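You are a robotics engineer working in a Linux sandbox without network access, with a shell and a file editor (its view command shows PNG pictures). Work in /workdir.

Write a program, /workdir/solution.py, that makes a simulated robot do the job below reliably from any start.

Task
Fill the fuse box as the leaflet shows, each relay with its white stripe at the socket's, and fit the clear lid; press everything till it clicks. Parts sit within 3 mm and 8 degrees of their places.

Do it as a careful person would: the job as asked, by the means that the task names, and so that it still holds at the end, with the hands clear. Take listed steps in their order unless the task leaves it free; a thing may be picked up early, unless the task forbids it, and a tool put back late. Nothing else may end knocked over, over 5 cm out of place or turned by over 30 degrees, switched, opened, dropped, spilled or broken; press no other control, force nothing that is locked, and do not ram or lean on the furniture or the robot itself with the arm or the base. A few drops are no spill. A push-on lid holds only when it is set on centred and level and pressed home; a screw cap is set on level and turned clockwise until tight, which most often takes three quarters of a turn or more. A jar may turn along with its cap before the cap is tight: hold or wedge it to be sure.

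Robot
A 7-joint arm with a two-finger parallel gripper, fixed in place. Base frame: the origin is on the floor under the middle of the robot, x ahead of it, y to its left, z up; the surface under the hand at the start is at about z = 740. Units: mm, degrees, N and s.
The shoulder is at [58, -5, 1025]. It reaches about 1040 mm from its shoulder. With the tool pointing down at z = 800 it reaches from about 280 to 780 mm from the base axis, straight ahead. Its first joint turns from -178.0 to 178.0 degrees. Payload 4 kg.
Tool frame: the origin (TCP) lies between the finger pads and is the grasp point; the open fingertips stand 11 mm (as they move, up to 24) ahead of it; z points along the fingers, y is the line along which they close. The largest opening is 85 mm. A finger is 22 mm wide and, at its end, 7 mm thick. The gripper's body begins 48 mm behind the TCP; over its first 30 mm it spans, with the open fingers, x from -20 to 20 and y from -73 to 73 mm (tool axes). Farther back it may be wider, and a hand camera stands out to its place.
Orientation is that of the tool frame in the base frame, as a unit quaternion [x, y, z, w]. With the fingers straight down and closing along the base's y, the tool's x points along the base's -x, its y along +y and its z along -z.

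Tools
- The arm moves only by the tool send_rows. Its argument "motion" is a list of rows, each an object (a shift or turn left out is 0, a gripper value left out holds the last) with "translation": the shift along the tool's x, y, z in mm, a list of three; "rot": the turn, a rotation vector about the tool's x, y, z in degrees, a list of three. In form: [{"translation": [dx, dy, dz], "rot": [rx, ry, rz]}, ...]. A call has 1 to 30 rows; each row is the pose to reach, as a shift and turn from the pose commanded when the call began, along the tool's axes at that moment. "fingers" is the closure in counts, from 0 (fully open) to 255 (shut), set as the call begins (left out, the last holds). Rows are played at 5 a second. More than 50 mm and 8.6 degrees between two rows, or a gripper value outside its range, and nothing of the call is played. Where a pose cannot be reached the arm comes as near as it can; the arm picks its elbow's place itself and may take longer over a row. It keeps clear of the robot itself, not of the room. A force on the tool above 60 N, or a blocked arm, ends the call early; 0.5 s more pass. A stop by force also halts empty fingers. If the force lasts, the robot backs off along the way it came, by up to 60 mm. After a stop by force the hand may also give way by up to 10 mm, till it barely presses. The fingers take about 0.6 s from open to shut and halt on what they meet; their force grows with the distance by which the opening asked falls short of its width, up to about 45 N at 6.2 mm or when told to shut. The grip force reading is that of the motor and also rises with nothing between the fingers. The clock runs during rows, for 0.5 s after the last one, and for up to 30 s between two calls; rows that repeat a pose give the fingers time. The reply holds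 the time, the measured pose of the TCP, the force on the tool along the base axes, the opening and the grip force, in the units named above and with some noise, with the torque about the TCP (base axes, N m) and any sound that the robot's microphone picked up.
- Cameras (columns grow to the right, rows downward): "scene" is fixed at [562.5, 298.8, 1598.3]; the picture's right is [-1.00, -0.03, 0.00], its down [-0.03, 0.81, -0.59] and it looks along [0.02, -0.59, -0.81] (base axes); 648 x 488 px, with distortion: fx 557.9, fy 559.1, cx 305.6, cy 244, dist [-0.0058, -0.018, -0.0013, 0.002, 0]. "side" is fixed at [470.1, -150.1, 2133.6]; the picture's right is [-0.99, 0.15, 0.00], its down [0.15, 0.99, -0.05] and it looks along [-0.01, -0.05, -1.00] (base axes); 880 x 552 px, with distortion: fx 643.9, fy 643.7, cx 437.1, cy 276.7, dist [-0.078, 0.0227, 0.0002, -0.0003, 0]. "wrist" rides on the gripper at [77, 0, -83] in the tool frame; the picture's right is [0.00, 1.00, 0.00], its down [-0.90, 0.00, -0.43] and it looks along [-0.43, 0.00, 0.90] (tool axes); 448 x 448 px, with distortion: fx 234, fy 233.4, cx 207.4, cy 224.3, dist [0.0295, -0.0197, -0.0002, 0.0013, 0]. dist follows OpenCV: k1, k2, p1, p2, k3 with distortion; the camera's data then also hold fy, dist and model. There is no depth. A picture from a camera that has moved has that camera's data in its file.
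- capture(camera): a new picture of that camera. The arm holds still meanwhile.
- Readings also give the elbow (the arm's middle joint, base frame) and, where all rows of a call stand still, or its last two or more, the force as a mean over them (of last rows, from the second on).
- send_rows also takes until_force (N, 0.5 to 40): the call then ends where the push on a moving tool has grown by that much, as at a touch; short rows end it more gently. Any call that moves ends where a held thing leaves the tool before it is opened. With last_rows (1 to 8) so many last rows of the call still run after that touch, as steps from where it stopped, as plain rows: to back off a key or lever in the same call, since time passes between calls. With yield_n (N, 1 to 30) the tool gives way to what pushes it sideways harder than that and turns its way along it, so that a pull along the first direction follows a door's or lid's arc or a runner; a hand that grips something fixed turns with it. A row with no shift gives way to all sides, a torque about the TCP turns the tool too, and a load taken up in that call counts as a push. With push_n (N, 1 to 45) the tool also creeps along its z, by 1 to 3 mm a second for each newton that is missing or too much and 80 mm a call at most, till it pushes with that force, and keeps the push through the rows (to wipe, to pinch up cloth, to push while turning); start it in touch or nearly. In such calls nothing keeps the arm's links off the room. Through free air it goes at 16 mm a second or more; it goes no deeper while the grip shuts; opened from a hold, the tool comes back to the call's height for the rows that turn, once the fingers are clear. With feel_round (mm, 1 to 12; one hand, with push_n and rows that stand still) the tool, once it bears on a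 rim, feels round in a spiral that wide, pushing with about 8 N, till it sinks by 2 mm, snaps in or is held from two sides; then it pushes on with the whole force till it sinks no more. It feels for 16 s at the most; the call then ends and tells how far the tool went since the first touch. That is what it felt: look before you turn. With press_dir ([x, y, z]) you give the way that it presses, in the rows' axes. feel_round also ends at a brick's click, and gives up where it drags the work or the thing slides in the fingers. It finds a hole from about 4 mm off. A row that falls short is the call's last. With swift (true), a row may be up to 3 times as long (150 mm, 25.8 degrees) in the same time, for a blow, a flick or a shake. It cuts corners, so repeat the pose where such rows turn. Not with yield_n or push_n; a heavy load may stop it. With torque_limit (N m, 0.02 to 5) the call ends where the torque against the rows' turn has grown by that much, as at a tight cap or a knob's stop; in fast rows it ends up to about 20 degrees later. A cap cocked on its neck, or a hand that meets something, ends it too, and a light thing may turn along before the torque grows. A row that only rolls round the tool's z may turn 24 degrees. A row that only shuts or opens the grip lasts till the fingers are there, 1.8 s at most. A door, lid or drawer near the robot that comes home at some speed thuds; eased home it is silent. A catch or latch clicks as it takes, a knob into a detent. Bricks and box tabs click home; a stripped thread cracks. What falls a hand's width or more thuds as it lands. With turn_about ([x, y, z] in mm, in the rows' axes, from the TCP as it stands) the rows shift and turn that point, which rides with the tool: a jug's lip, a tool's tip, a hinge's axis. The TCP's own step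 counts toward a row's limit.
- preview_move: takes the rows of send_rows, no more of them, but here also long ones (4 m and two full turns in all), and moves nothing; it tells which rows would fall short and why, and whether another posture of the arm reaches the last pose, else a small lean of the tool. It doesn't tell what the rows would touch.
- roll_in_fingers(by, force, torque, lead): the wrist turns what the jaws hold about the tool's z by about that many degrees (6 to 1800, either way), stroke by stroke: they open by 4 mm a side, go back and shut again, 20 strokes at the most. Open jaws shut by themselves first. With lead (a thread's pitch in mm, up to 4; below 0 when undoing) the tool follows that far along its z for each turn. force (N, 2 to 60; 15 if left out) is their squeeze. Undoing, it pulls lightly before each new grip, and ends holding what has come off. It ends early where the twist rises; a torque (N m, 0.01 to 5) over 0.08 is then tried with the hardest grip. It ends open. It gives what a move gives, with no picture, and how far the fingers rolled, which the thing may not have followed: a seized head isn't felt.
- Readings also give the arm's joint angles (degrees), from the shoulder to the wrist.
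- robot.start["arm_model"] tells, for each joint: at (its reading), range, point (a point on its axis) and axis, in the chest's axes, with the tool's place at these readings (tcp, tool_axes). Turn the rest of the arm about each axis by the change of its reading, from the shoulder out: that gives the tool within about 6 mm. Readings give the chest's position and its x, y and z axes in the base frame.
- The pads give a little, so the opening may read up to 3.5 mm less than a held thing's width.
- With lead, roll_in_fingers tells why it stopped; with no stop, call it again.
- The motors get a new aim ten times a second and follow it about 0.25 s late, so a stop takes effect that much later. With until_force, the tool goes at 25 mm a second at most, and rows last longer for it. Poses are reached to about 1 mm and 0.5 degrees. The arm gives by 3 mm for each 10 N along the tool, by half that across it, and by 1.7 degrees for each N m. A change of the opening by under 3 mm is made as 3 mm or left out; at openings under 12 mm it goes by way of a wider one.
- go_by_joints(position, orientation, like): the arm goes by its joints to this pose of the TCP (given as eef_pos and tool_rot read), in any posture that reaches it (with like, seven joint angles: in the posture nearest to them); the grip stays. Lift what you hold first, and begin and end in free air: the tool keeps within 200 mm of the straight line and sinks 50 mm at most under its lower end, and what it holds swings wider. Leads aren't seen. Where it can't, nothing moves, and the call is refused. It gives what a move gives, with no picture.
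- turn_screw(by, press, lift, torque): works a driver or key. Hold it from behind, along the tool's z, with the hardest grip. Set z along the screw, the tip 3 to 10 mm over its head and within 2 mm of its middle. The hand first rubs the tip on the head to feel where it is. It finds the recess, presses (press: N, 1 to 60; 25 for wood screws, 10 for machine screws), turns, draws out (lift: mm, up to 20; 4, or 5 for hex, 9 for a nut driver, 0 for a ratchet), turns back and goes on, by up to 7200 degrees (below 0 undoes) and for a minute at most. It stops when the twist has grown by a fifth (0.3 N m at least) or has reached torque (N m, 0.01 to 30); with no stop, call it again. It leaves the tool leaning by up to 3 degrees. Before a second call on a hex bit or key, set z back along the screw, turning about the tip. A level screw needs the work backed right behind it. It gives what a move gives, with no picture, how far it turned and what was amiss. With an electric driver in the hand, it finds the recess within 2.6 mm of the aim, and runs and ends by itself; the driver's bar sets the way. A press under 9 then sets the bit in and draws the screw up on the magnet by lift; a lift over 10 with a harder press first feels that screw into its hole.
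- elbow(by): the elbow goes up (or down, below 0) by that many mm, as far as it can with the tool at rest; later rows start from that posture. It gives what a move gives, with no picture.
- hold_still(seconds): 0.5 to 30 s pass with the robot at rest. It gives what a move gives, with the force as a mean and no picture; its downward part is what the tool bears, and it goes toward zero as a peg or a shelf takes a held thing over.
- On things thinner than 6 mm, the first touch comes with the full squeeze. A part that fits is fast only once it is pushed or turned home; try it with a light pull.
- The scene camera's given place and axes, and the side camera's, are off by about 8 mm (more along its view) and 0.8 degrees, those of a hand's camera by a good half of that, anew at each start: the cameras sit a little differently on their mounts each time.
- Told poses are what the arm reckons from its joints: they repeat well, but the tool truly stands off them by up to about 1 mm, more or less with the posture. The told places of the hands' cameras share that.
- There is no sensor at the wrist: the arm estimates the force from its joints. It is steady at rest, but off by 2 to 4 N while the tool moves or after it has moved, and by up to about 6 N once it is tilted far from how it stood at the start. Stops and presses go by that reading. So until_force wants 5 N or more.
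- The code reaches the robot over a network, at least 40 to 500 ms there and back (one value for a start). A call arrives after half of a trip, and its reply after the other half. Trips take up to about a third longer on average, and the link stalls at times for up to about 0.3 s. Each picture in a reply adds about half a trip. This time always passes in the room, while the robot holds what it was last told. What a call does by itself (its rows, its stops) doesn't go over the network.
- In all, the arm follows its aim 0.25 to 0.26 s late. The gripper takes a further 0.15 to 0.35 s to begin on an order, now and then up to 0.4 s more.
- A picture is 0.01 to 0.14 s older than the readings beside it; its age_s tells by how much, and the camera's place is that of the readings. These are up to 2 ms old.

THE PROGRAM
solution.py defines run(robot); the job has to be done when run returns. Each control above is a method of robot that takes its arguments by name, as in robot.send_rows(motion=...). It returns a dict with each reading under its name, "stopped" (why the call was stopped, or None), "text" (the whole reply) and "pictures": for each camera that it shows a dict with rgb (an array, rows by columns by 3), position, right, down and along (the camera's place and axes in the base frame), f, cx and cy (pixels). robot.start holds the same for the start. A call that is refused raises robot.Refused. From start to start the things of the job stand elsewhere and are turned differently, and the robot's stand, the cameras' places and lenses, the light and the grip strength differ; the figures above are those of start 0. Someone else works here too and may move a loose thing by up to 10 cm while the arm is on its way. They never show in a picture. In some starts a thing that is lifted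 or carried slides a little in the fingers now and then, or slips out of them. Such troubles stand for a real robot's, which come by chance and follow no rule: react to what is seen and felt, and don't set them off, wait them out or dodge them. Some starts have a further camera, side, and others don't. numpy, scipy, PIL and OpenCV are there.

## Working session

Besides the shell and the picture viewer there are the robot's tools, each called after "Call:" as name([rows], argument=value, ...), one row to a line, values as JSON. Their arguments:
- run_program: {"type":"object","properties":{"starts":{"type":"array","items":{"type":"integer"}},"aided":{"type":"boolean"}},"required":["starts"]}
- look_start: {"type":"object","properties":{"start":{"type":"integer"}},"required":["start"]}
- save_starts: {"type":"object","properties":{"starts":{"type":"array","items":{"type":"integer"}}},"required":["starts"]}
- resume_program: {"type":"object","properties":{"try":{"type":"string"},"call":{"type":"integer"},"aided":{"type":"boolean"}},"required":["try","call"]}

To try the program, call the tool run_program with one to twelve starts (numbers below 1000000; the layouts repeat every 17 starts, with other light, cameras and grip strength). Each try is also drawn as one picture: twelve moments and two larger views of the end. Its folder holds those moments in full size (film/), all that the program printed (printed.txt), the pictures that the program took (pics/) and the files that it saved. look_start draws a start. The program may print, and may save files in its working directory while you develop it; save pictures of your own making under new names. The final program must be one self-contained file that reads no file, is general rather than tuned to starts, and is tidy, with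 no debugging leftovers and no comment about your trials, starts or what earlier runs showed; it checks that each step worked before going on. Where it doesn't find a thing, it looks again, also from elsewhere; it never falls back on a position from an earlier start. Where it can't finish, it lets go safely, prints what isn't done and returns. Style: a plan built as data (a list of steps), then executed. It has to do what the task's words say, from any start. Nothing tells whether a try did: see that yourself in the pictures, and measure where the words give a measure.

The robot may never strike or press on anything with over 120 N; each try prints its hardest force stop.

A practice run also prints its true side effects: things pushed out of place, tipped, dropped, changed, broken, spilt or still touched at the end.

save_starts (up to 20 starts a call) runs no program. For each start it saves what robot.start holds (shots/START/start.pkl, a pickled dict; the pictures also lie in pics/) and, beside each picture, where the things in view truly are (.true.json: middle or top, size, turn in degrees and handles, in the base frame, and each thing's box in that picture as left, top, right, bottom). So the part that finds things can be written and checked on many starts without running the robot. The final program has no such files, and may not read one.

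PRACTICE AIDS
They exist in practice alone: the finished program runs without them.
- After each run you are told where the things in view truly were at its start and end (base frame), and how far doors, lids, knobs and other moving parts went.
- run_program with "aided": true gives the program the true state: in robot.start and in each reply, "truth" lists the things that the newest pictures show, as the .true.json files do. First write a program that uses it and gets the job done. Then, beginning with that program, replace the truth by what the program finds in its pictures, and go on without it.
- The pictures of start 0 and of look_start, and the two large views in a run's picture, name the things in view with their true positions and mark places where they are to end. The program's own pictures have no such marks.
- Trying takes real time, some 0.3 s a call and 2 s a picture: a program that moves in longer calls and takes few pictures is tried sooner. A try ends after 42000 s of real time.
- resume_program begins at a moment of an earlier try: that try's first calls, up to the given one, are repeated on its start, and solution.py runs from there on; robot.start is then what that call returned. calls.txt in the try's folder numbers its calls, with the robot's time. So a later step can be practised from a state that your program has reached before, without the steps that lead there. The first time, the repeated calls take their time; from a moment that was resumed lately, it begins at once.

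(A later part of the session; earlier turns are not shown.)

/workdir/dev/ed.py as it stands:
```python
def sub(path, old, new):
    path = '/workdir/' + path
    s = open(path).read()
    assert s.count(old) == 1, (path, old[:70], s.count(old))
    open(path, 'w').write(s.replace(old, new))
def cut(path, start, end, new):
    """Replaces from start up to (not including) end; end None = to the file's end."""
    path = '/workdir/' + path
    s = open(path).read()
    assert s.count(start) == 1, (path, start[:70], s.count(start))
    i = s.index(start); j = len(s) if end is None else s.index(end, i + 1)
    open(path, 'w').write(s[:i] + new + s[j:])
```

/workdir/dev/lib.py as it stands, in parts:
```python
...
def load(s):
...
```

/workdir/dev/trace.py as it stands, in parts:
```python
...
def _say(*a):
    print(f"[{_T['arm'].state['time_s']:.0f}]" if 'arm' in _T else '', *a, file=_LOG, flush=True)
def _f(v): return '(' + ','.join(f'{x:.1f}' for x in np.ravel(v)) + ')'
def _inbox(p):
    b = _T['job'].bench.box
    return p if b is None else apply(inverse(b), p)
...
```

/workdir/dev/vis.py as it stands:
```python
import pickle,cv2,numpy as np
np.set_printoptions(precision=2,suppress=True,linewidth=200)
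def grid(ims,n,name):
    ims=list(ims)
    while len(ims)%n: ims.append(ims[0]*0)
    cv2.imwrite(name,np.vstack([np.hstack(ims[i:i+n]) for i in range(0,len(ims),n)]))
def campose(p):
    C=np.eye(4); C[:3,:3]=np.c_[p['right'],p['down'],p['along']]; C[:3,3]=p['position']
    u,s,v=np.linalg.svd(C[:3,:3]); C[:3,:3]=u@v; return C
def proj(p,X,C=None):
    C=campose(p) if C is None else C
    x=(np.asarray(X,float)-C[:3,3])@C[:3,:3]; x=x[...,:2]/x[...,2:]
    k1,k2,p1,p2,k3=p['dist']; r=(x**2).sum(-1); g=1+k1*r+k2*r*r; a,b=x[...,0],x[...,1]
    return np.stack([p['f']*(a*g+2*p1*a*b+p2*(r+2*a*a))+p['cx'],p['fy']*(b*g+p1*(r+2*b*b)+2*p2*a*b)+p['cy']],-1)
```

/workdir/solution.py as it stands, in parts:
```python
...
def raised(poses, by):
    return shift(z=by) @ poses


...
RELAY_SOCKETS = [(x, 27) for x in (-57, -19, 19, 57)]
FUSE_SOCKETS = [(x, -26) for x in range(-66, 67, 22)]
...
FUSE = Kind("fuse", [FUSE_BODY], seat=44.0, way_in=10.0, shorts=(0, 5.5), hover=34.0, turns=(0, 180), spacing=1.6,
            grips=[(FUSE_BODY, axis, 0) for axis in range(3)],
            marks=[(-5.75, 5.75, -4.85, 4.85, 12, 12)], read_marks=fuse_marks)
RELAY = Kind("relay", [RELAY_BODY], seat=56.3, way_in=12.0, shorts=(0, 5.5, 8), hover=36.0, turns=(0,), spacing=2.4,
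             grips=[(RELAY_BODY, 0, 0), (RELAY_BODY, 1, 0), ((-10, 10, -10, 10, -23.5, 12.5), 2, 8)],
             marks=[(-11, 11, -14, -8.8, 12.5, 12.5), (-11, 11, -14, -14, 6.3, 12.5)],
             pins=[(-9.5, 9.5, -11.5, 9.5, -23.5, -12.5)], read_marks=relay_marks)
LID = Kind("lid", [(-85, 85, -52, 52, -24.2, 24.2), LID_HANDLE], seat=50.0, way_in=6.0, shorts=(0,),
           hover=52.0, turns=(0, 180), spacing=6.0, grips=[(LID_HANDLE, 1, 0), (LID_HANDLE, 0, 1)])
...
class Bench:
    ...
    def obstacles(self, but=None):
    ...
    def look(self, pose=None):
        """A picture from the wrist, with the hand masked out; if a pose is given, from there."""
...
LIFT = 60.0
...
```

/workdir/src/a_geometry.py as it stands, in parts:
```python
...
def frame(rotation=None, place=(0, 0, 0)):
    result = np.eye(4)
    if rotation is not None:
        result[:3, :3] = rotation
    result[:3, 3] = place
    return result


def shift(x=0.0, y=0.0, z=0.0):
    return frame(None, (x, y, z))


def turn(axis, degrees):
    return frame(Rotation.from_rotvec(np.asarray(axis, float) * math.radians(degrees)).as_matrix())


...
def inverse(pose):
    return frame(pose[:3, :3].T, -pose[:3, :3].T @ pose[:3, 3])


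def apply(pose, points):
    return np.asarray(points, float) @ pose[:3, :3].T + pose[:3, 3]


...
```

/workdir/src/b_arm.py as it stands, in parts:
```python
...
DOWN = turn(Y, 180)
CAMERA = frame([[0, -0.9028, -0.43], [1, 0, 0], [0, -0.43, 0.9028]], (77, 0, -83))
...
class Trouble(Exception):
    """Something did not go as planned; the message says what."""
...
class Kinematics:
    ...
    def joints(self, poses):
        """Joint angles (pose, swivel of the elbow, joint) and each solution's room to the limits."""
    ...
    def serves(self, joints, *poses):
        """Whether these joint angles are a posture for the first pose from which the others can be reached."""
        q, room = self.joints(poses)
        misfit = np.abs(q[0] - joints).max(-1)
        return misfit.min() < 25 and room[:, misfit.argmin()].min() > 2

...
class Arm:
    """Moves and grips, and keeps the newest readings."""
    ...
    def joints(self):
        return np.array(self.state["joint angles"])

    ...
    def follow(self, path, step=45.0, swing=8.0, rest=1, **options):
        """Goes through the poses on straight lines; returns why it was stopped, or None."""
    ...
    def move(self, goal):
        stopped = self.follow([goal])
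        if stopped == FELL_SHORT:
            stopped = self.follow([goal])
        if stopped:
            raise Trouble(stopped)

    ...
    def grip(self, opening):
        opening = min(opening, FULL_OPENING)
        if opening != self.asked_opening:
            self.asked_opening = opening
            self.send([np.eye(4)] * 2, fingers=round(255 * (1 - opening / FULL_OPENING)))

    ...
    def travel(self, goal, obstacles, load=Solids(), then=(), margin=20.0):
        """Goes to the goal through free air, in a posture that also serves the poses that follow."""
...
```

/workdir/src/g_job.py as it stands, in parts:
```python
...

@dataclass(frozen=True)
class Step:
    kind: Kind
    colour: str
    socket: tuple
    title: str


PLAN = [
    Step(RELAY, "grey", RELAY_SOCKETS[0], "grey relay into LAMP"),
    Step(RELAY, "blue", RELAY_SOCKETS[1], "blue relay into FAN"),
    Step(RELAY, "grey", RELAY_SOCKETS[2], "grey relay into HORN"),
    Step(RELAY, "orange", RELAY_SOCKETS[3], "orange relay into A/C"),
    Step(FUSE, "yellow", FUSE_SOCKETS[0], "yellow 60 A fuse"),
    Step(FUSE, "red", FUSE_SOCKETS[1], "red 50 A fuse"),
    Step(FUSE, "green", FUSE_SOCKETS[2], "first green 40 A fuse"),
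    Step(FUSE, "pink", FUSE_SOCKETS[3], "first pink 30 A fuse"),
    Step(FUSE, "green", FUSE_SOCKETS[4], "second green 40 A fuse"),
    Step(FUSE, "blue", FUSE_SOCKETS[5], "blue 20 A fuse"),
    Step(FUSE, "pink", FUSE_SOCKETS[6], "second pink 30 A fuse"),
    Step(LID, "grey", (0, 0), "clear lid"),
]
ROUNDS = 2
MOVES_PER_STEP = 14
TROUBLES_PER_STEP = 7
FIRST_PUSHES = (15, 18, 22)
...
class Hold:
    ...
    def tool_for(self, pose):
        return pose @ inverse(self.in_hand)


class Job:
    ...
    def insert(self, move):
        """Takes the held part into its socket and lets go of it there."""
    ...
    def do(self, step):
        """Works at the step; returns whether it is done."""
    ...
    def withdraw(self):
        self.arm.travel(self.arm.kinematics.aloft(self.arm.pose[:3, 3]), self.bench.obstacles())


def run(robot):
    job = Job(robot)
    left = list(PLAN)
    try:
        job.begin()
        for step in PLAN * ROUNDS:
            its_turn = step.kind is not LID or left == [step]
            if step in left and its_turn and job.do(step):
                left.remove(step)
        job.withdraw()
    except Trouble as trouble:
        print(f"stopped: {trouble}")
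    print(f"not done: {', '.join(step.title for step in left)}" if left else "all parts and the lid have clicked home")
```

Call:
run_program(starts=[21,24,25,26,27,28], aided=true)

```text
start 21: the program ran to its end; ended at 1771 s after 818 calls; force stops 0; side effects: none; picture: runs/030_start21/film.png
truly, at the start (base frame, mm): grey relay middle [641.0, -153.0, 767.0], turned -135.0 degrees; blue relay middle [503.0, -209.0, 763.0], turned 150.0 degrees; grey relay middle [687.0, -23.0, 754.0], turned -10.0 degrees; orange relay middle [598.0, -195.0, 767.0], turned -135.0 degrees; yellow fuse middle [285.0, -515.0, 755.0], turned -52.0 degrees; red fuse middle [448.0, -566.0, 755.0], turned -171.0 degrees; green fuse middle [251.0, -600.0, 755.0], turned 136.0 degrees; pink fuse middle [308.0, -436.0, 755.0], turned -165.0 degrees; green fuse middle [300.0, -479.0, 755.0], turned 121.0 degrees; blue fuse middle [226.0, -568.0, 755.0], turned 149.0 degrees; pink fuse middle [306.0, -592.0, 755.0], turned -80.0 degrees; clear lid middle [769.0, -245.0, 781.0], turned -118.0 degrees
truly, at the end (base frame, mm): grey relay middle [583.0, -389.0, 800.0], turned -135.0 degrees; blue relay middle [556.0, -416.0, 800.0], turned -135.0 degrees; grey relay middle [529.0, -443.0, 800.0], turned -135.0 degrees; orange relay middle [503.0, -470.0, 800.0], turned -135.0 degrees; yellow fuse middle [552.0, -345.0, 793.0], turned 45.0 degrees; red fuse middle [537.0, -361.0, 793.0], turned -135.0 degrees; green fuse middle [490.0, -408.0, 793.0], turned -135.0 degrees; pink fuse middle [505.0, -392.0, 793.0], turned 45.0 degrees; green fuse middle [521.0, -377.0, 793.0], turned -135.0 degrees; blue fuse middle [474.0, -423.0, 793.0], turned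 45.0 degrees; pink fuse middle [459.0, -439.0, 793.0], turned 45.0 degrees; clear lid middle [524.0, -410.0, 807.0], turned -135.0 degrees; engine fuse box middle [524.0, -410.0, 777.0], turned -135.0 degrees; fuse box board middle [513.0, -400.0, 744.0], turned -135.0 degrees; white fuse middle [386.0, -556.0, 761.0], turned -135.0 degrees
first pink 30 A fuse: stopped in row 5: the held thing left the tool; the commanded pose is now the measured one
all parts and the lid have clicked home
calls 818 pictures 162 cpu 84

start 24: the program ran to its end; ended at 1861 s after 909 calls; force stops 0; side effects: none; picture: runs/030_start24/film.png
truly, at the start (base frame, mm): grey relay middle [711.0, -153.0, 767.0], turned -135.0 degrees; blue relay middle [566.0, -166.0, 754.0], turned -16.0 degrees; grey relay middle [742.0, -78.0, 763.0], turned 40.0 degrees; orange relay middle [669.0, -195.0, 767.0], turned -135.0 degrees; yellow fuse middle [380.0, -576.0, 755.0], turned -28.0 degrees; red fuse middle [472.0, -524.0, 755.0], turned 178.0 degrees; green fuse middle [371.0, -699.0, 752.0], turned 100.0 degrees; pink fuse middle [433.0, -438.0, 755.0], turned 143.0 degrees; green fuse middle [321.0, -450.0, 753.0], turned 73.0 degrees; blue fuse middle [301.0, -549.0, 755.0], turned 77.0 degrees; pink fuse middle [399.0, -599.0, 755.0], turned -158.0 degrees; clear lid middle [782.0, -266.0, 781.0], turned -135.0 degrees
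truly, at the end (base frame, mm): grey relay middle [654.0, -390.0, 800.0], turned -135.0 degrees; blue relay middle [627.0, -416.0, 800.0], turned -135.0 degrees; grey relay middle [600.0, -443.0, 800.0], turned -135.0 degrees; orange relay middle [573.0, -470.0, 800.0], turned -135.0 degrees; yellow fuse middle [623.0, -346.0, 793.0], turned 45.0 degrees; red fuse middle [607.0, -361.0, 793.0], turned 45.0 degrees; green fuse middle [560.0, -408.0, 793.0], turned 45.0 degrees; pink fuse middle [576.0, -392.0, 793.0], turned 45.0 degrees; green fuse middle [592.0, -377.0, 793.0], turned 45.0 degrees; blue fuse middle [545.0, -424.0, 793.0], turned 45.0 degrees; pink fuse middle [529.0, -439.0, 793.0], turned 45.0 degrees; clear lid middle [594.0, -411.0, 807.0], turned -135.0 degrees; engine fuse box middle [594.0, -411.0, 777.0], turned -135.0 degrees; fuse box board middle [584.0, -400.0, 744.0], turned -135.0 degrees; white fuse middle [456.0, -556.0, 761.0], turned -135.0 degrees
all parts and the lid have clicked home
calls 909 pictures 175 cpu 100

start 25: the program ran to its end; ended at 1649 s after 884 calls; force stops 0; side effects: none; picture: runs/030_start25/film.png
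truly, at the start (base frame, mm): grey relay middle [747.0, -47.0, 767.0], turned -135.0 degrees; blue relay middle [634.0, -137.0, 763.0], turned -15.0 degrees; grey relay middle [842.0, 23.0, 754.0], turned 6.0 degrees; orange relay middle [704.0, -89.0, 767.0], turned -135.0 degrees; yellow fuse middle [408.0, -404.0, 755.0], turned 64.0 degrees; red fuse middle [546.0, -433.0, 755.0], turned -7.0 degrees; green fuse middle [435.0, -584.0, 755.0], turned 34.0 degrees; pink fuse middle [373.0, -312.0, 747.0], turned 167.0 degrees; green fuse middle [471.0, -422.0, 755.0], turned -75.0 degrees; blue fuse middle [379.0, -495.0, 755.0], turned 64.0 degrees; pink fuse middle [501.0, -482.0, 755.0], turned 15.0 degrees; clear lid middle [853.0, -129.0, 781.0], turned -115.0 degrees; engine fuse box middle [630.0, -305.0, 777.0], turned -135.0 degrees; fuse box board middle [619.0, -294.0, 744.0], turned -135.0 degrees
truly, at the end (base frame, mm): grey relay middle [689.0, -283.0, 800.0], turned -135.0 degrees; blue relay middle [662.0, -310.0, 800.0], turned -135.0 degrees; grey relay middle [635.0, -337.0, 800.0], turned -135.0 degrees; orange relay middle [608.0, -364.0, 800.0], turned -135.0 degrees; yellow fuse middle [658.0, -240.0, 793.0], turned 45.0 degrees; red fuse middle [642.0, -255.0, 793.0], turned 45.0 degrees; green fuse middle [596.0, -302.0, 793.0], turned 45.0 degrees; pink fuse middle [611.0, -286.0, 793.0], turned 45.0 degrees; green fuse middle [627.0, -271.0, 793.0], turned 45.0 degrees; blue fuse middle [580.0, -317.0, 793.0], turned 45.0 degrees; pink fuse middle [565.0, -333.0, 793.0], turned 45.0 degrees; clear lid middle [630.0, -305.0, 807.0], turned -135.0 degrees; engine fuse box middle [630.0, -305.0, 777.0], turned -135.0 degrees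; fuse box board middle [619.0, -294.0, 744.0], turned -135.0 degrees; white fuse middle [492.0, -450.0, 761.0], turned -135.0 degrees
orange relay into A/C: it is not where it was
all parts and the lid have clicked home
calls 884 pictures 173 cpu 92

start 26: the program ran to its end; ended at 1777 s after 945 calls; force stops 0; side effects: none; picture: runs/030_start26/film.png
truly, at the start (base frame, mm): grey relay middle [511.0, 395.0, 767.0], turned -90.0 degrees; blue relay middle [465.0, 214.0, 763.0], turned -180.0 degrees; grey relay middle [515.0, 468.0, 763.0], turned 2.0 degrees; orange relay middle [511.0, 335.0, 767.0], turned -90.0 degrees; yellow fuse middle [537.0, -104.0, 755.0], turned 22.0 degrees; red fuse middle [633.0, -14.0, 755.0], turned -78.0 degrees; green fuse middle [680.0, -157.0, 755.0], turned 89.0 degrees; pink fuse middle [497.0, -20.0, 755.0], turned 18.0 degrees; green fuse middle [536.0, -70.0, 761.0], turned -90.0 degrees; blue fuse middle [514.0, -241.0, 747.0], turned 108.0 degrees; pink fuse middle [565.0, -142.0, 755.0], turned -96.0 degrees; clear lid middle [612.0, 358.0, 781.0], turned 87.0 degrees; engine fuse box middle [611.0, 130.0, 777.0], turned -90.0 degrees; fuse box board middle [596.0, 130.0, 744.0], turned -90.0 degrees
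truly, at the end (base frame, mm): grey relay middle [638.0, 187.0, 800.0], turned -90.0 degrees; blue relay middle [638.0, 149.0, 800.0], turned -90.0 degrees; grey relay middle [638.0, 111.0, 800.0], turned -90.0 degrees; orange relay middle [638.0, 73.0, 800.0], turned -90.0 degrees; yellow fuse middle [585.0, 196.0, 793.0], turned -90.0 degrees; red fuse middle [585.0, 174.0, 793.0], turned 90.0 degrees; green fuse middle [585.0, 108.0, 793.0], turned 90.0 degrees; pink fuse middle [585.0, 130.0, 793.0], turned -90.0 degrees; green fuse middle [585.0, 152.0, 793.0], turned -90.0 degrees; blue fuse middle [585.0, 86.0, 793.0], turned 90.0 degrees; pink fuse middle [585.0, 64.0, 793.0], turned 90.0 degrees; clear lid middle [611.0, 130.0, 807.0], turned -90.0 degrees; engine fuse box middle [611.0, 130.0, 777.0], turned -90.0 degrees; fuse box board middle [596.0, 130.0, 744.0], turned -90.0 degrees; white fuse middle [616.0, -70.0, 761.0], turned -90.0 degrees; fuse box leaflet middle [861.0, 130.0, 873.0], turned -90.0 degrees
grey relay into LAMP: it is not where it was
second green 40 A fuse: stopped in row 12: the held thing left the tool; the commanded pose is now the measured one
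clear lid: stopped in row 3: the held thing left the tool; the commanded pose is now the measured one
all parts and the lid have clicked home
calls 945 pictures 187 cpu 96

start 27: the program ran to its end; ended at 1303 s after 716 calls; force stops 0; side effects: none; picture: runs/030_start27/film.png
truly, at the start (base frame, mm): grey relay middle [641.0, -153.0, 767.0], turned -135.0 degrees; blue relay middle [513.0, -155.0, 754.0], turned -104.0 degrees; grey relay middle [640.0, -41.0, 754.0], turned -82.0 degrees; orange relay middle [598.0, -195.0, 767.0], turned -135.0 degrees; yellow fuse middle [293.0, -555.0, 755.0], turned 32.0 degrees; red fuse middle [421.0, -520.0, 761.0], turned -135.0 degrees; green fuse middle [299.0, -624.0, 755.0], turned -168.0 degrees; pink fuse middle [308.0, -384.0, 751.0], turned 53.0 degrees; green fuse middle [303.0, -439.0, 755.0], turned 110.0 degrees; blue fuse middle [179.0, -523.0, 753.0], turned 82.0 degrees; pink fuse middle [338.0, -540.0, 755.0], turned -57.0 degrees; clear lid middle [745.0, -246.0, 781.0], turned -34.0 degrees; engine fuse box middle [524.0, -411.0, 777.0], turned -135.0 degrees; fuse box board middle [513.0, -400.0, 744.0], turned -135.0 degrees; white fuse middle [386.0, -556.0, 761.0], turned -135.0 degrees
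truly, at the end (base frame, mm): grey relay middle [583.0, -389.0, 800.0], turned -135.0 degrees; blue relay middle [556.0, -416.0, 800.0], turned -135.0 degrees; grey relay middle [529.0, -443.0, 800.0], turned -135.0 degrees; orange relay middle [502.0, -470.0, 800.0], turned -135.0 degrees; yellow fuse middle [552.0, -346.0, 793.0], turned 45.0 degrees; red fuse middle [536.0, -361.0, 793.0], turned -135.0 degrees; green fuse middle [490.0, -408.0, 793.0], turned 45.0 degrees; pink fuse middle [505.0, -392.0, 793.0], turned 45.0 degrees; green fuse middle [521.0, -377.0, 793.0], turned 45.0 degrees; blue fuse middle [474.0, -423.0, 793.0], turned 45.0 degrees; pink fuse middle [459.0, -439.0, 793.0], turned 45.0 degrees; clear lid middle [524.0, -411.0, 807.0], turned 45.0 degrees; engine fuse box middle [524.0, -411.0, 777.0], turned -135.0 degrees; fuse box board middle [513.0, -400.0, 744.0], turned -135.0 degrees; white fuse middle [386.0, -556.0, 761.0], turned -135.0 degrees
all parts and the lid have clicked home
calls 716 pictures 141 cpu 77

start 28: the program ran to its end; ended at 1651 s after 814 calls; force stops 0; side effects: none; picture: runs/030_start28/film.png
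truly, at the start (base frame, mm): grey relay middle [711.0, -82.0, 767.0], turned -135.0 degrees; blue relay middle [521.0, -160.0, 756.0], turned 128.0 degrees; grey relay middle [761.0, -67.0, 763.0], turned -73.0 degrees; orange relay middle [669.0, -125.0, 767.0], turned -135.0 degrees; yellow fuse middle [330.0, -421.0, 755.0], turned -19.0 degrees; red fuse middle [511.0, -466.0, 755.0], turned -52.0 degrees; green fuse middle [349.0, -519.0, 755.0], turned 59.0 degrees; pink fuse middle [374.0, -371.0, 755.0], turned -85.0 degrees; green fuse middle [344.0, -385.0, 755.0], turned -113.0 degrees; blue fuse middle [305.0, -528.0, 755.0], turned -135.0 degrees; pink fuse middle [414.0, -492.0, 755.0], turned 81.0 degrees; clear lid middle [765.0, -221.0, 781.0], turned -130.0 degrees; engine fuse box middle [595.0, -340.0, 777.0], turned -135.0 degrees
truly, at the end (base frame, mm): grey relay middle [654.0, -319.0, 800.0], turned -135.0 degrees; blue relay middle [627.0, -346.0, 800.0], turned -135.0 degrees; grey relay middle [600.0, -373.0, 800.0], turned -135.0 degrees; orange relay middle [573.0, -399.0, 800.0], turned -135.0 degrees; yellow fuse middle [623.0, -275.0, 793.0], turned -135.0 degrees; red fuse middle [607.0, -291.0, 793.0], turned -135.0 degrees; green fuse middle [560.0, -337.0, 793.0], turned 45.0 degrees; pink fuse middle [576.0, -322.0, 793.0], turned 45.0 degrees; green fuse middle [591.0, -306.0, 793.0], turned 45.0 degrees; blue fuse middle [545.0, -353.0, 793.0], turned -135.0 degrees; pink fuse middle [529.0, -368.0, 793.0], turned 45.0 degrees; clear lid middle [594.0, -340.0, 807.0], turned -135.0 degrees; engine fuse box middle [594.0, -340.0, 777.0], turned -135.0 degrees; fuse box board middle [584.0, -329.0, 744.0], turned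 -135.0 degrees; white fuse middle [456.0, -485.0, 761.0], turned -135.0 degrees
first pink 30 A fuse: stopped in row 22: the held thing left the tool; the commanded pose is now the measured one
all parts and the lid have clicked home
calls 814 pictures 162 cpu 82
```

```bash
cd /workdir && mkdir -p keep && cp -r src keep/src_030 && for r in 21 24 25 26 27 28; do echo == $r; grep -h "UNWIND\|not serving\|fell short\|TROUBLE\|SEARCH\|set_in False\|FINGERT\|feel_round" runs/030_start$r/trace.txt | cut -c1-110; done; ls runs/030_start26 runs/030_start26/film
```

```text
== 21
[1228] TROUBLE in go stopped in row 5: the held thing left the tool; the commanded pose is now the measured on
== 24
[1774]     #868 send_rows {'push_n': 12, 'feel_round': 4}  (66.6,-28.6,73.2) F (-0.3,-1.1,-0.7) op 11.9  stopp
== 25
[451] TROUBLE in inspect it is not where it was
[496]    not serving (52.1,76.9,69.7,93.1,-10.2,36.0,-84.1)
[761]    not serving (-99.8,90.2,-81.3,88.2,30.1,56.8,80.1)
== 26
[13]    not serving (28.6,-3.2,14.7,111.8,1.6,36.2,-1.2)
[14]    not serving (28.6,-3.0,14.7,111.8,1.5,36.0,-1.1)
[14]   UNWIND (28.6,-3.0,14.7,111.8,1.5,36.0,-1.1)
[53]    not serving (17.5,5.5,25.4,125.8,-4.6,34.5,4.7)
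[54]    not serving (17.6,5.5,25.4,125.8,-4.5,34.5,4.6)
[54]   UNWIND (17.6,5.5,25.4,125.8,-4.5,34.5,4.6)
[104] TROUBLE in inspect it is not where it was
[1161] TROUBLE in go stopped in row 12: the held thing left the tool; the commanded pose is now the measured o
[1694] TROUBLE in pick stopped in row 3: the held thing left the tool; the commanded pose is now the measured 
== 27
[238]     #130 send_rows {'push_n': 12, 'feel_round': 4}  (-19.8,26.6,88.6) F (2.1,-1.0,1.9) op 28.1  stopped 
[433]   FINGERTIPS
== 28
[950] TROUBLE in go stopped in row 22: the held thing left the tool; the commanded pose is now the measured on
runs/030_start26:
calls.txt
film
film.png
holds.pkl
looks.pkl
pics
printed.txt
solution.py
trace.txt

runs/030_start26/film:
00_0s.png
01_54s.png
02_111s.png
03_180s.png
04_288s.png
05_406s.png
06_626s.png
07_816s.png
08_1015s.png
09_1256s.png
10_1474s.png
11_1777s.png
```

View /workdir/runs/030_start26/film.png

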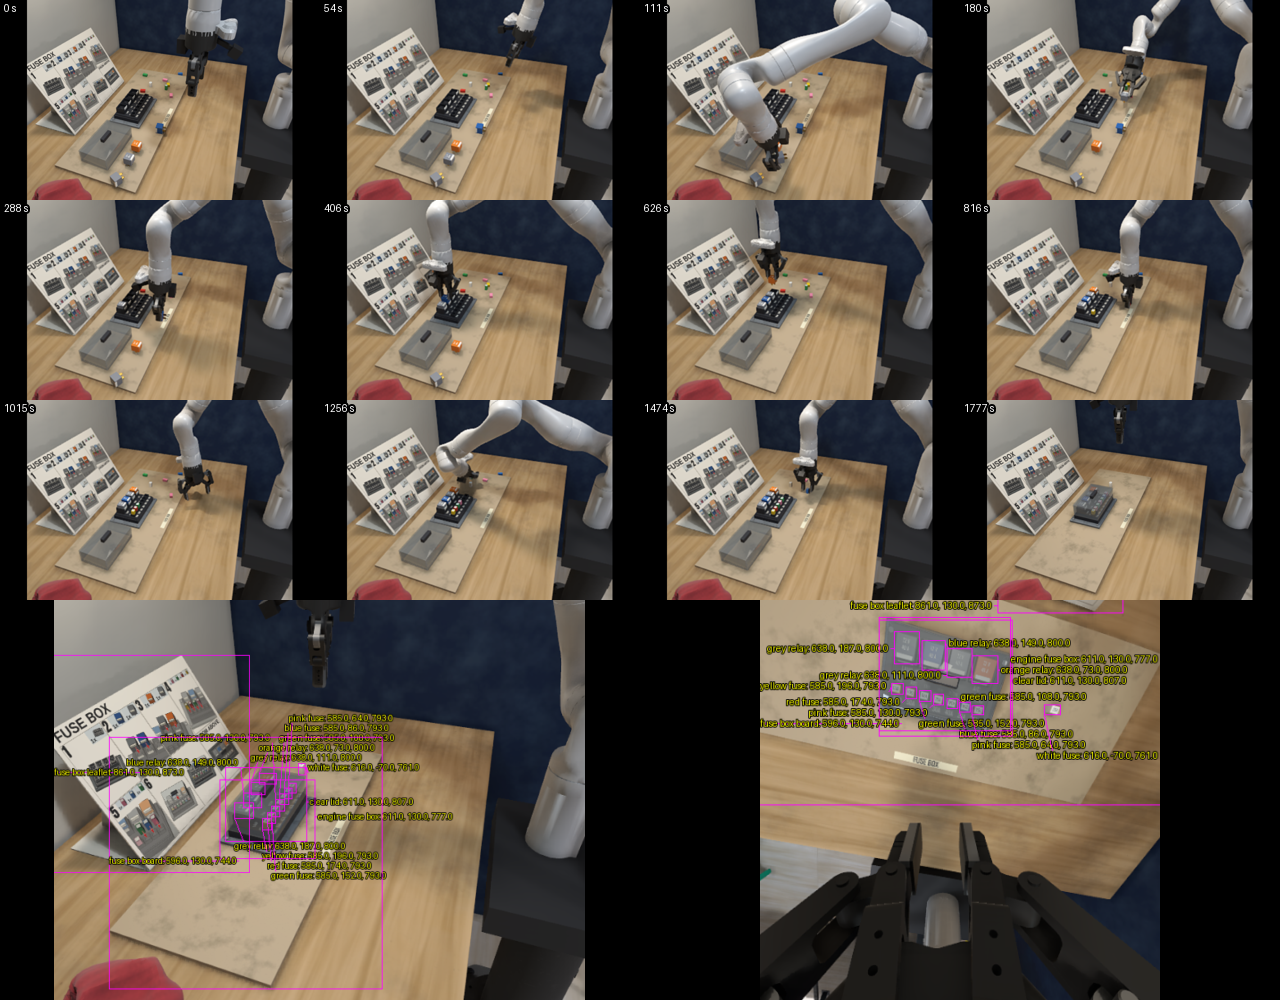

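```bash
cd /workdir && python - <<'E'
import json,glob,pickle
j=json.load(open(sorted(glob.glob('shots/9/pics/*scene*.true.json'))[0]))
L=j if isinstance(j,list) else j['things']
if not isinstance(j,list): print([k for k in j])
for t in L:
    if any(w in t['name'] for w in ('yellow','orange','lid','engine')): print(t)
import cv2,sys
sys.path.insert(0,'dev')
from lib import *
# the best view of the leaflet among the looks of one run
d='runs/030_start26'; LK=pickle.load(open(d+'/looks.pkl','rb')); fs=sorted(glob.glob(d+'/pics/*wrist.png')); off=len(fs)-len(LK)
best=[]
for l in LK:
    if l['box'] is None: continue
    c=apply(inverse(l['pose']),apply(l['box'],(100,200,60)))
    if c[2]>0 and abs(c[0]/c[2])<.6 and -.7<c[1]/c[2]<.2: best.append((np.linalg.norm(c),l['n']))
print(sorted(best)[:5]); print(glob.glob('v/*'), glob.glob('pics/*')[:5])
E
```

```text
['time_s', 'things']
{'name': 'orange relay', 'centre': [511.0, 335.0, 767.0], 'size': [28.0, 28.0, 36.0], 'yaw': -90.0, 'tilt': 0, 'foot_top_z': [749.0, 785.0], 'box': [337, 347, 361, 374]}
{'name': 'yellow fuse', 'centre': [537.0, -104.0, 755.0], 'size': [14.0, 12.0, 24.0], 'yaw': 22.0, 'tilt': 90, 'foot_top_z': [749.0, 761.0], 'box': [215, 197, 229, 210]}
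{'name': 'clear lid', 'centre': [612.0, 358.0, 781.0], 'size': [170.0, 104.0, 64.0], 'yaw': 87.0, 'tilt': 0, 'foot_top_z': [749.0, 813.0], 'box': [250, 339, 360, 472]}
{'name': 'engine fuse box', 'centre': [611.0, 130.0, 777.0], 'size': [204.0, 128.0, 56.0], 'yaw': -90.0, 'tilt': 0, 'foot_top_z': [749.0, 805.0], 'box': [186, 248, 299, 364]}
[]
['v/o57.png', 'v/o45.png', 'v/m2.png', 'v/m0.png', 'v/a.png', 'v/o5.png', 'v/m1.png', 'v/o33.png', 'v/b.png'] []
```

```bash
cd /workdir && ls runs | head -8; ls runs/001*/ runs/001*/pics runs/002*/ 2>/dev/null | head -50; ls dev data
```

```text
002_start16
003_start1
004_start5
005_start15
005_start6
006_start10
006_start15
006_start6
runs/002_start16/:
pics
data:
10.pkl
11.pkl
13.pkl
14.pkl
15.pkl
5.pkl
6.pkl

dev:
ba.py
base.py
box5.pkl
build.sh
calib.pkl
calib.py
cams5.pkl
crops.py
dims.py
e1.py
e2.py
e3.py
e4.py
e5.py
ed.py
head.py
hold_test.py
layouts.py
lib.py
ortho.py
ortho2.py
plan_test.py
plans.sh
show.py
state.py
survey_test.py
t.py
t2.py
tr.sh
trace.py
vis.py
```

```bash
cd /workdir && cat src/a_geometry.py src/b_arm.py src/c_pictures.py > solution.py && cat >> solution.py <<'E'

def run(robot):
    a = Arm(robot)
    a.grip(85)
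    box = frame(None, (611, 130, 749)) @ turn(Z, -90)
    for k, (x, z) in enumerate([(-130, 170), (0, 170), (130, 170), (-110, 70), (0, 70), (110, 70)]):
        aim = apply(box, (x, 170 + z * 0.62, z))
        cam = frame(None, aim) @ turn(Z, 180) @ DOWN @ turn(Y, 25)
        cam = frame((cam @ CAMERA)[:3, :3], aim)
        cam = frame(None, aim) @ turn(Y, 130) @ turn(Z, -90) @ shift(z=-210)
        tool = cam @ inverse(CAMERA)
        s = a.follow([tool])
        p = robot.capture(camera='wrist')['pictures']['wrist']
        print(s, a.joints.round())
        cv2.imwrite(f'leaf{k}.png', np.asarray(p['rgb'])[..., ::-1])
E
tail -1 runs/030_start26/calls.txt
```

```text
945 1777.1 s send_rows
```

Call:
resume_program(try="030_start26", call=12)

```text
start 26: the program ran to its end; ended at 41 s after 12 calls; force stops 0; side effects: none; picture: runs/031_start26/film.png
truly, at the start (base frame, mm): grey relay middle [511.0, 395.0, 767.0], turned -90.0 degrees; blue relay middle [465.0, 214.0, 763.0], turned -180.0 degrees; grey relay middle [515.0, 468.0, 763.0], turned 2.0 degrees; orange relay middle [511.0, 335.0, 767.0], turned -90.0 degrees; yellow fuse middle [537.0, -104.0, 755.0], turned 22.0 degrees; red fuse middle [633.0, -14.0, 755.0], turned -78.0 degrees; green fuse middle [680.0, -157.0, 755.0], turned 89.0 degrees; pink fuse middle [497.0, -20.0, 755.0], turned 18.0 degrees; green fuse middle [536.0, -70.0, 761.0], turned -90.0 degrees; blue fuse middle [514.0, -241.0, 747.0], turned 108.0 degrees; pink fuse middle [565.0, -142.0, 755.0], turned -96.0 degrees; clear lid middle [612.0, 358.0, 781.0], turned 87.0 degrees; engine fuse box middle [611.0, 130.0, 777.0], turned -90.0 degrees; fuse box board middle [596.0, 130.0, 744.0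], turned -90.0 degrees
truly, at the end (base frame, mm): grey relay middle [511.0, 395.0, 767.0], turned -90.0 degrees; blue relay middle [465.0, 214.0, 763.0], turned -180.0 degrees; grey relay middle [515.0, 468.0, 763.0], turned 2.0 degrees; orange relay middle [511.0, 335.0, 767.0], turned -90.0 degrees; yellow fuse middle [537.0, -104.0, 755.0], turned 22.0 degrees; red fuse middle [633.0, -14.0, 755.0], turned -78.0 degrees; green fuse middle [680.0, -157.0, 755.0], turned 89.0 degrees; pink fuse middle [497.0, -20.0, 755.0], turned 18.0 degrees; green fuse middle [536.0, -70.0, 761.0], turned -90.0 degrees; blue fuse middle [514.0, -241.0, 747.0], turned 108.0 degrees; pink fuse middle [565.0, -142.0, 755.0], turned -96.0 degrees; clear lid middle [612.0, 358.0, 781.0], turned 87.0 degrees; fuse box leaflet middle [861.0, 130.0, 873.0], turned -90.0 degrees; white fuse middle [616.0, -70.0, 761.0], turned -90.0 degrees; engine fuse box middle [611.0, 130.0, 777.0], turned -90.0 degrees; fuse box board middle [596.0, 130.0, 744.0], turned -90.0 degrees
None [ 68.  71.  70.  97.   4. -22. -69.]
None [ 57.  68.  70. 108.  10. -43. -68.]
None [ 41.  67.  70. 112.  18. -60. -68.]
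None [ 73.  82.  66. 108. -12. -33. -66.]
None [ 61.  81.  65. 118.  -6. -53. -68.]
None [ 46.  83.  66. 122.   1. -71. -69.]
```

```bash
cd /workdir && python - <<'E'
import sys,cv2; sys.path.insert(0,'dev'); from vis import grid
grid([cv2.resize(cv2.imread(f'runs/031_start26/leaf{k}.png')[20:340],None,fx=1.3,fy=1.3,interpolation=cv2.INTER_CUBIC) for k in range(6)],3,'v/a.png')
E
```

```text
(no output)
```

View /workdir/v/a.png

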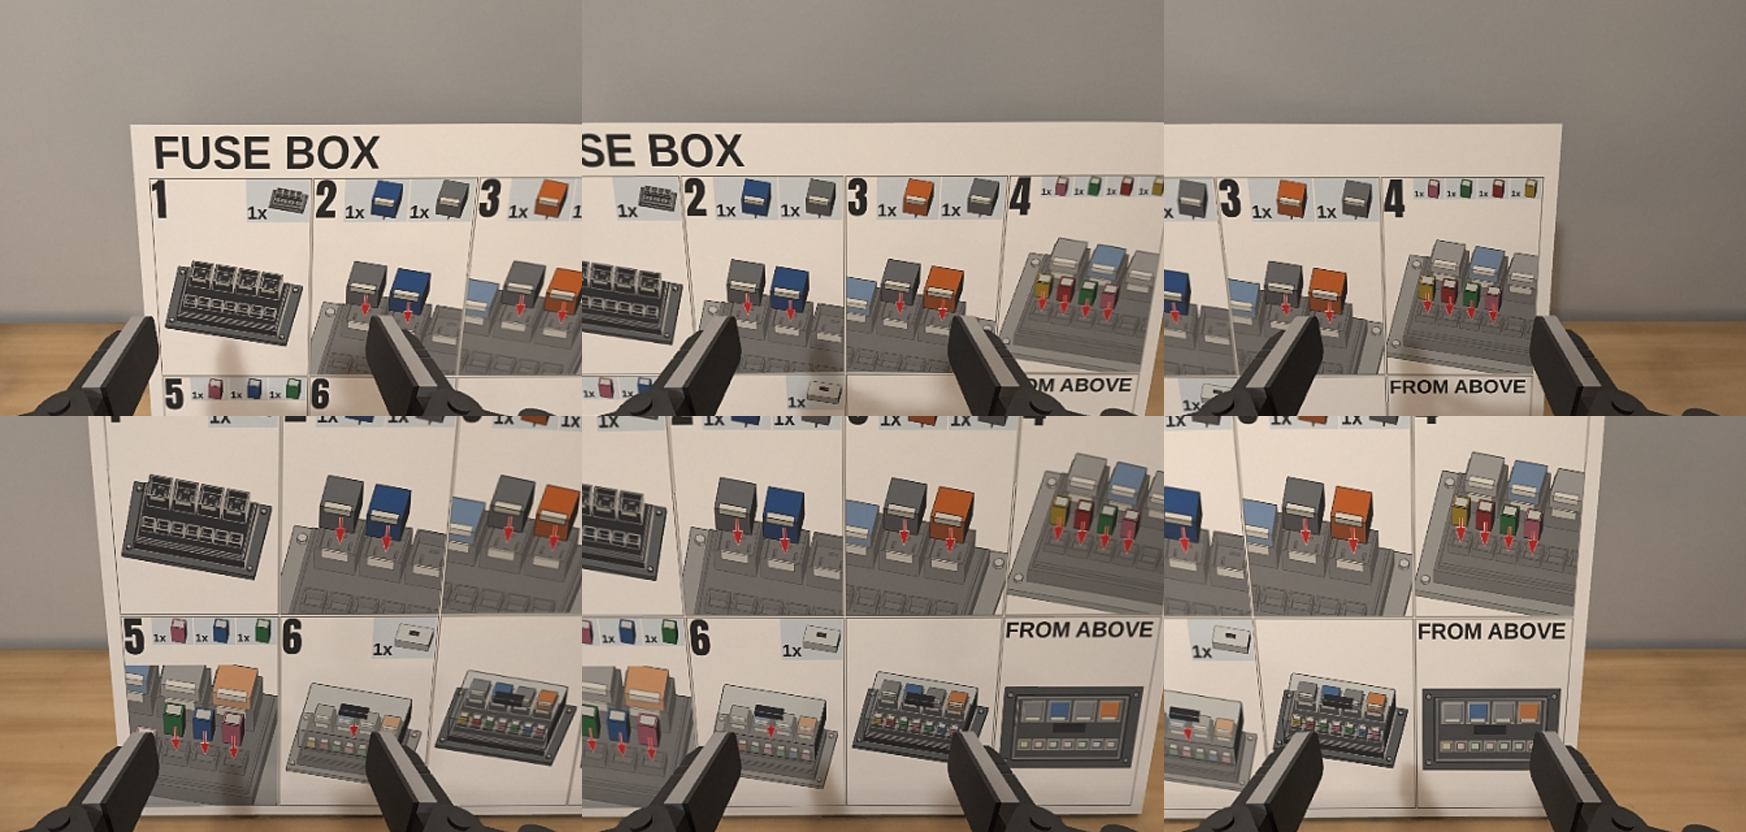

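```bash
cd /workdir/dev && python - <<'E'
from ed import *
f='src/b_arm.py'
sub(f,'''        misfit = np.abs(q[0] - joints).max(-1)
        return misfit.min() < 25 and room[:, misfit.argmin()].min() > 2''','''        misfit = np.maximum(np.abs(q[0] - joints)[:, 3:].max(-1), np.abs(q[0, :, 1] - abs(joints[1])))
        return misfit.min() < 25 and (room[1:, misfit.argmin()] > 2).all()''')
f='src/g_job.py'
cut(f,'''@dataclass(frozen=True)''','''ROUNDS''','''@dataclass(frozen=True)
class Step:
    """Fitting one part. The steps of one picture of the leaflet may be taken in any order."""
    picture: int
    kind: Kind
    colour: str
    socket: tuple
    title: str


PLAN = [
    Step(2, RELAY, "grey", RELAY_SOCKETS[0], "grey relay into LAMP"),
    Step(2, RELAY, "blue", RELAY_SOCKETS[1], "blue relay into FAN"),
    Step(3, RELAY, "grey", RELAY_SOCKETS[2], "grey relay into HORN"),
    Step(3, RELAY, "orange", RELAY_SOCKETS[3], "orange relay into A/C"),
    Step(4, FUSE, "yellow", FUSE_SOCKETS[0], "yellow 60 A fuse"),
    Step(4, FUSE, "red", FUSE_SOCKETS[1], "red 50 A fuse"),
    Step(4, FUSE, "green", FUSE_SOCKETS[2], "first green 40 A fuse"),
    Step(4, FUSE, "pink", FUSE_SOCKETS[3], "first pink 30 A fuse"),
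    Step(5, FUSE, "green", FUSE_SOCKETS[4], "second green 40 A fuse"),
    Step(5, FUSE, "blue", FUSE_SOCKETS[5], "blue 20 A fuse"),
    Step(5, FUSE, "pink", FUSE_SOCKETS[6], "second pink 30 A fuse"),
    Step(6, LID, "grey", (0, 0), "clear lid"),
]
''')
cut(f,'''        for step in PLAN * ROUNDS:''','''        job.withdraw()''','''        for _, steps in itertools.groupby(PLAN, lambda step: step.picture):
            for step in list(steps) * ROUNDS:
                if step in left and step.picture == left[0].picture and job.do(step):
                    left.remove(step)
''')
open('/workdir/dev/drop.py','w').write('''

# ---- dev: forced drops over the box
_rng = np.random.default_rng(SEED); _dropped = set()
_insert = Job.insert
def _ins(job, move):
    key = tuple(np.round(_inbox(move.goal[:3, 3])[:2] / 5))
    part = job.hold.part
    if key in _dropped or part.kind.name not in WHICH: return _insert(job, move)
    _dropped.add(key)
    off = (_rng.uniform(-110, 0), _rng.uniform(-30, 20)) if part.kind is LID else (_rng.uniform(-20, 20), _rng.uniform(-30 if part.kind is RELAY else -12, 15))
    tool = job.hold.tool_for(frame(None, job.bench.box[:3, :2] @ off) @ move.goal)
    job.arm.travel(raised(tool, LIFT), job.bench.obstacles(but=part), job.hold.load)
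    job.arm.grip(job.hold.width + 12); job.arm.follow([job.arm.pose], rest=3); job.arm.grip(0)
    job.bench.look()
    name = {'lid': 'clear lid'}.get(part.kind.name, f'{part.colour} {part.kind.name}')
    _say('DROP', f"#{job.arm.robot.n} pic{_T['npic']}", _f(_inbox((job.arm.pose @ job.hold.in_hand)[:3, 3])), [(_f(_inbox(t['centre'])), t['tilt']) for t in _T['truth'] if t['name'] == name])
    raise Trouble('forced drop')
Job.insert = _ins
''')
open('/workdir/dev/build_drop.sh','w').write('''cd /workdir; (cat src/*.py dev/trace.py; echo "SEED = $1; WHICH = '$2'"; cat dev/drop.py) > solution.py; python -m py_compile solution.py\n''')
E
sh build_drop.sh 1 "relay fuse lid"
```

```text
(no output)
```

Call:
run_program(starts=[27], aided=true)

```text
start 27: the program ran to its end; ended at 1090 s after 653 calls; force stops 0; side effects: none; picture: runs/032_start27/film.png
truly, at the start (base frame, mm): grey relay middle [641.0, -153.0, 767.0], turned -135.0 degrees; blue relay middle [513.0, -155.0, 754.0], turned -104.0 degrees; grey relay middle [640.0, -41.0, 754.0], turned -82.0 degrees; orange relay middle [598.0, -195.0, 767.0], turned -135.0 degrees; yellow fuse middle [293.0, -555.0, 755.0], turned 32.0 degrees; red fuse middle [421.0, -520.0, 761.0], turned -135.0 degrees; green fuse middle [299.0, -624.0, 755.0], turned -168.0 degrees; pink fuse middle [308.0, -384.0, 751.0], turned 53.0 degrees; green fuse middle [303.0, -439.0, 755.0], turned 110.0 degrees; blue fuse middle [179.0, -523.0, 753.0], turned 82.0 degrees; pink fuse middle [338.0, -540.0, 755.0], turned -57.0 degrees; clear lid middle [745.0, -246.0, 781.0], turned -34.0 degrees; engine fuse box middle [524.0, -411.0, 777.0], turned -135.0 degrees; fuse box board middle [513.0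, -400.0, 744.0], turned -135.0 degrees; white fuse middle [386.0, -556.0, 761.0], turned -135.0 degrees
truly, at the end (base frame, mm): grey relay middle [583.0, -389.0, 800.0], turned -135.0 degrees; blue relay middle [585.0, -551.0, 759.0], turned -38.0 degrees; grey relay middle [640.0, -41.0, 754.0], turned -82.0 degrees; orange relay middle [598.0, -195.0, 767.0], turned -135.0 degrees; yellow fuse middle [293.0, -555.0, 755.0], turned 32.0 degrees; red fuse middle [421.0, -520.0, 761.0], turned -135.0 degrees; green fuse middle [299.0, -624.0, 755.0], turned -168.0 degrees; pink fuse middle [307.0, -384.0, 750.0], turned 54.0 degrees; green fuse middle [303.0, -439.0, 755.0], turned 110.0 degrees; blue fuse middle [179.0, -522.0, 753.0], turned 82.0 degrees; pink fuse middle [338.0, -540.0, 755.0], turned -57.0 degrees; clear lid middle [745.0, -246.0, 781.0], turned -34.0 degrees; engine fuse box middle [524.0, -411.0, 777.0], turned -135.0 degrees; fuse box board middle [513.0, -400.0, 744.0], turned -135.0 degrees; white fuse middle [386.0, -556.0, 761.0], turned -135.0 degrees
grey relay into LAMP: forced drop
grey relay into LAMP: it is not where it was
blue relay into FAN: forced drop
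blue relay into FAN: it is not where it was
blue relay into FAN: it is not where it was
blue relay into FAN: it is not where it was
blue relay into FAN: it is not where it was
blue relay into FAN: it is not where it was
blue relay into FAN: it is not where it was
blue relay into FAN: it is not where it was
blue relay into FAN: it is not where it was
blue relay into FAN: it is not where it was
blue relay into FAN: it is not where it was
blue relay into FAN: it is not where it was
blue relay into FAN: it is not where it was
blue relay into FAN: it is not where it was
not done: blue relay into FAN, grey relay into HORN, orange relay into A/C, yellow 60 A fuse, red 50 A fuse, first green 40 A fuse, first pink 30 A fuse, second green 40 A fuse, blue 20 A fuse, second pink 30 A fuse, clear lid
calls 653 pictures 243 cpu 115
```

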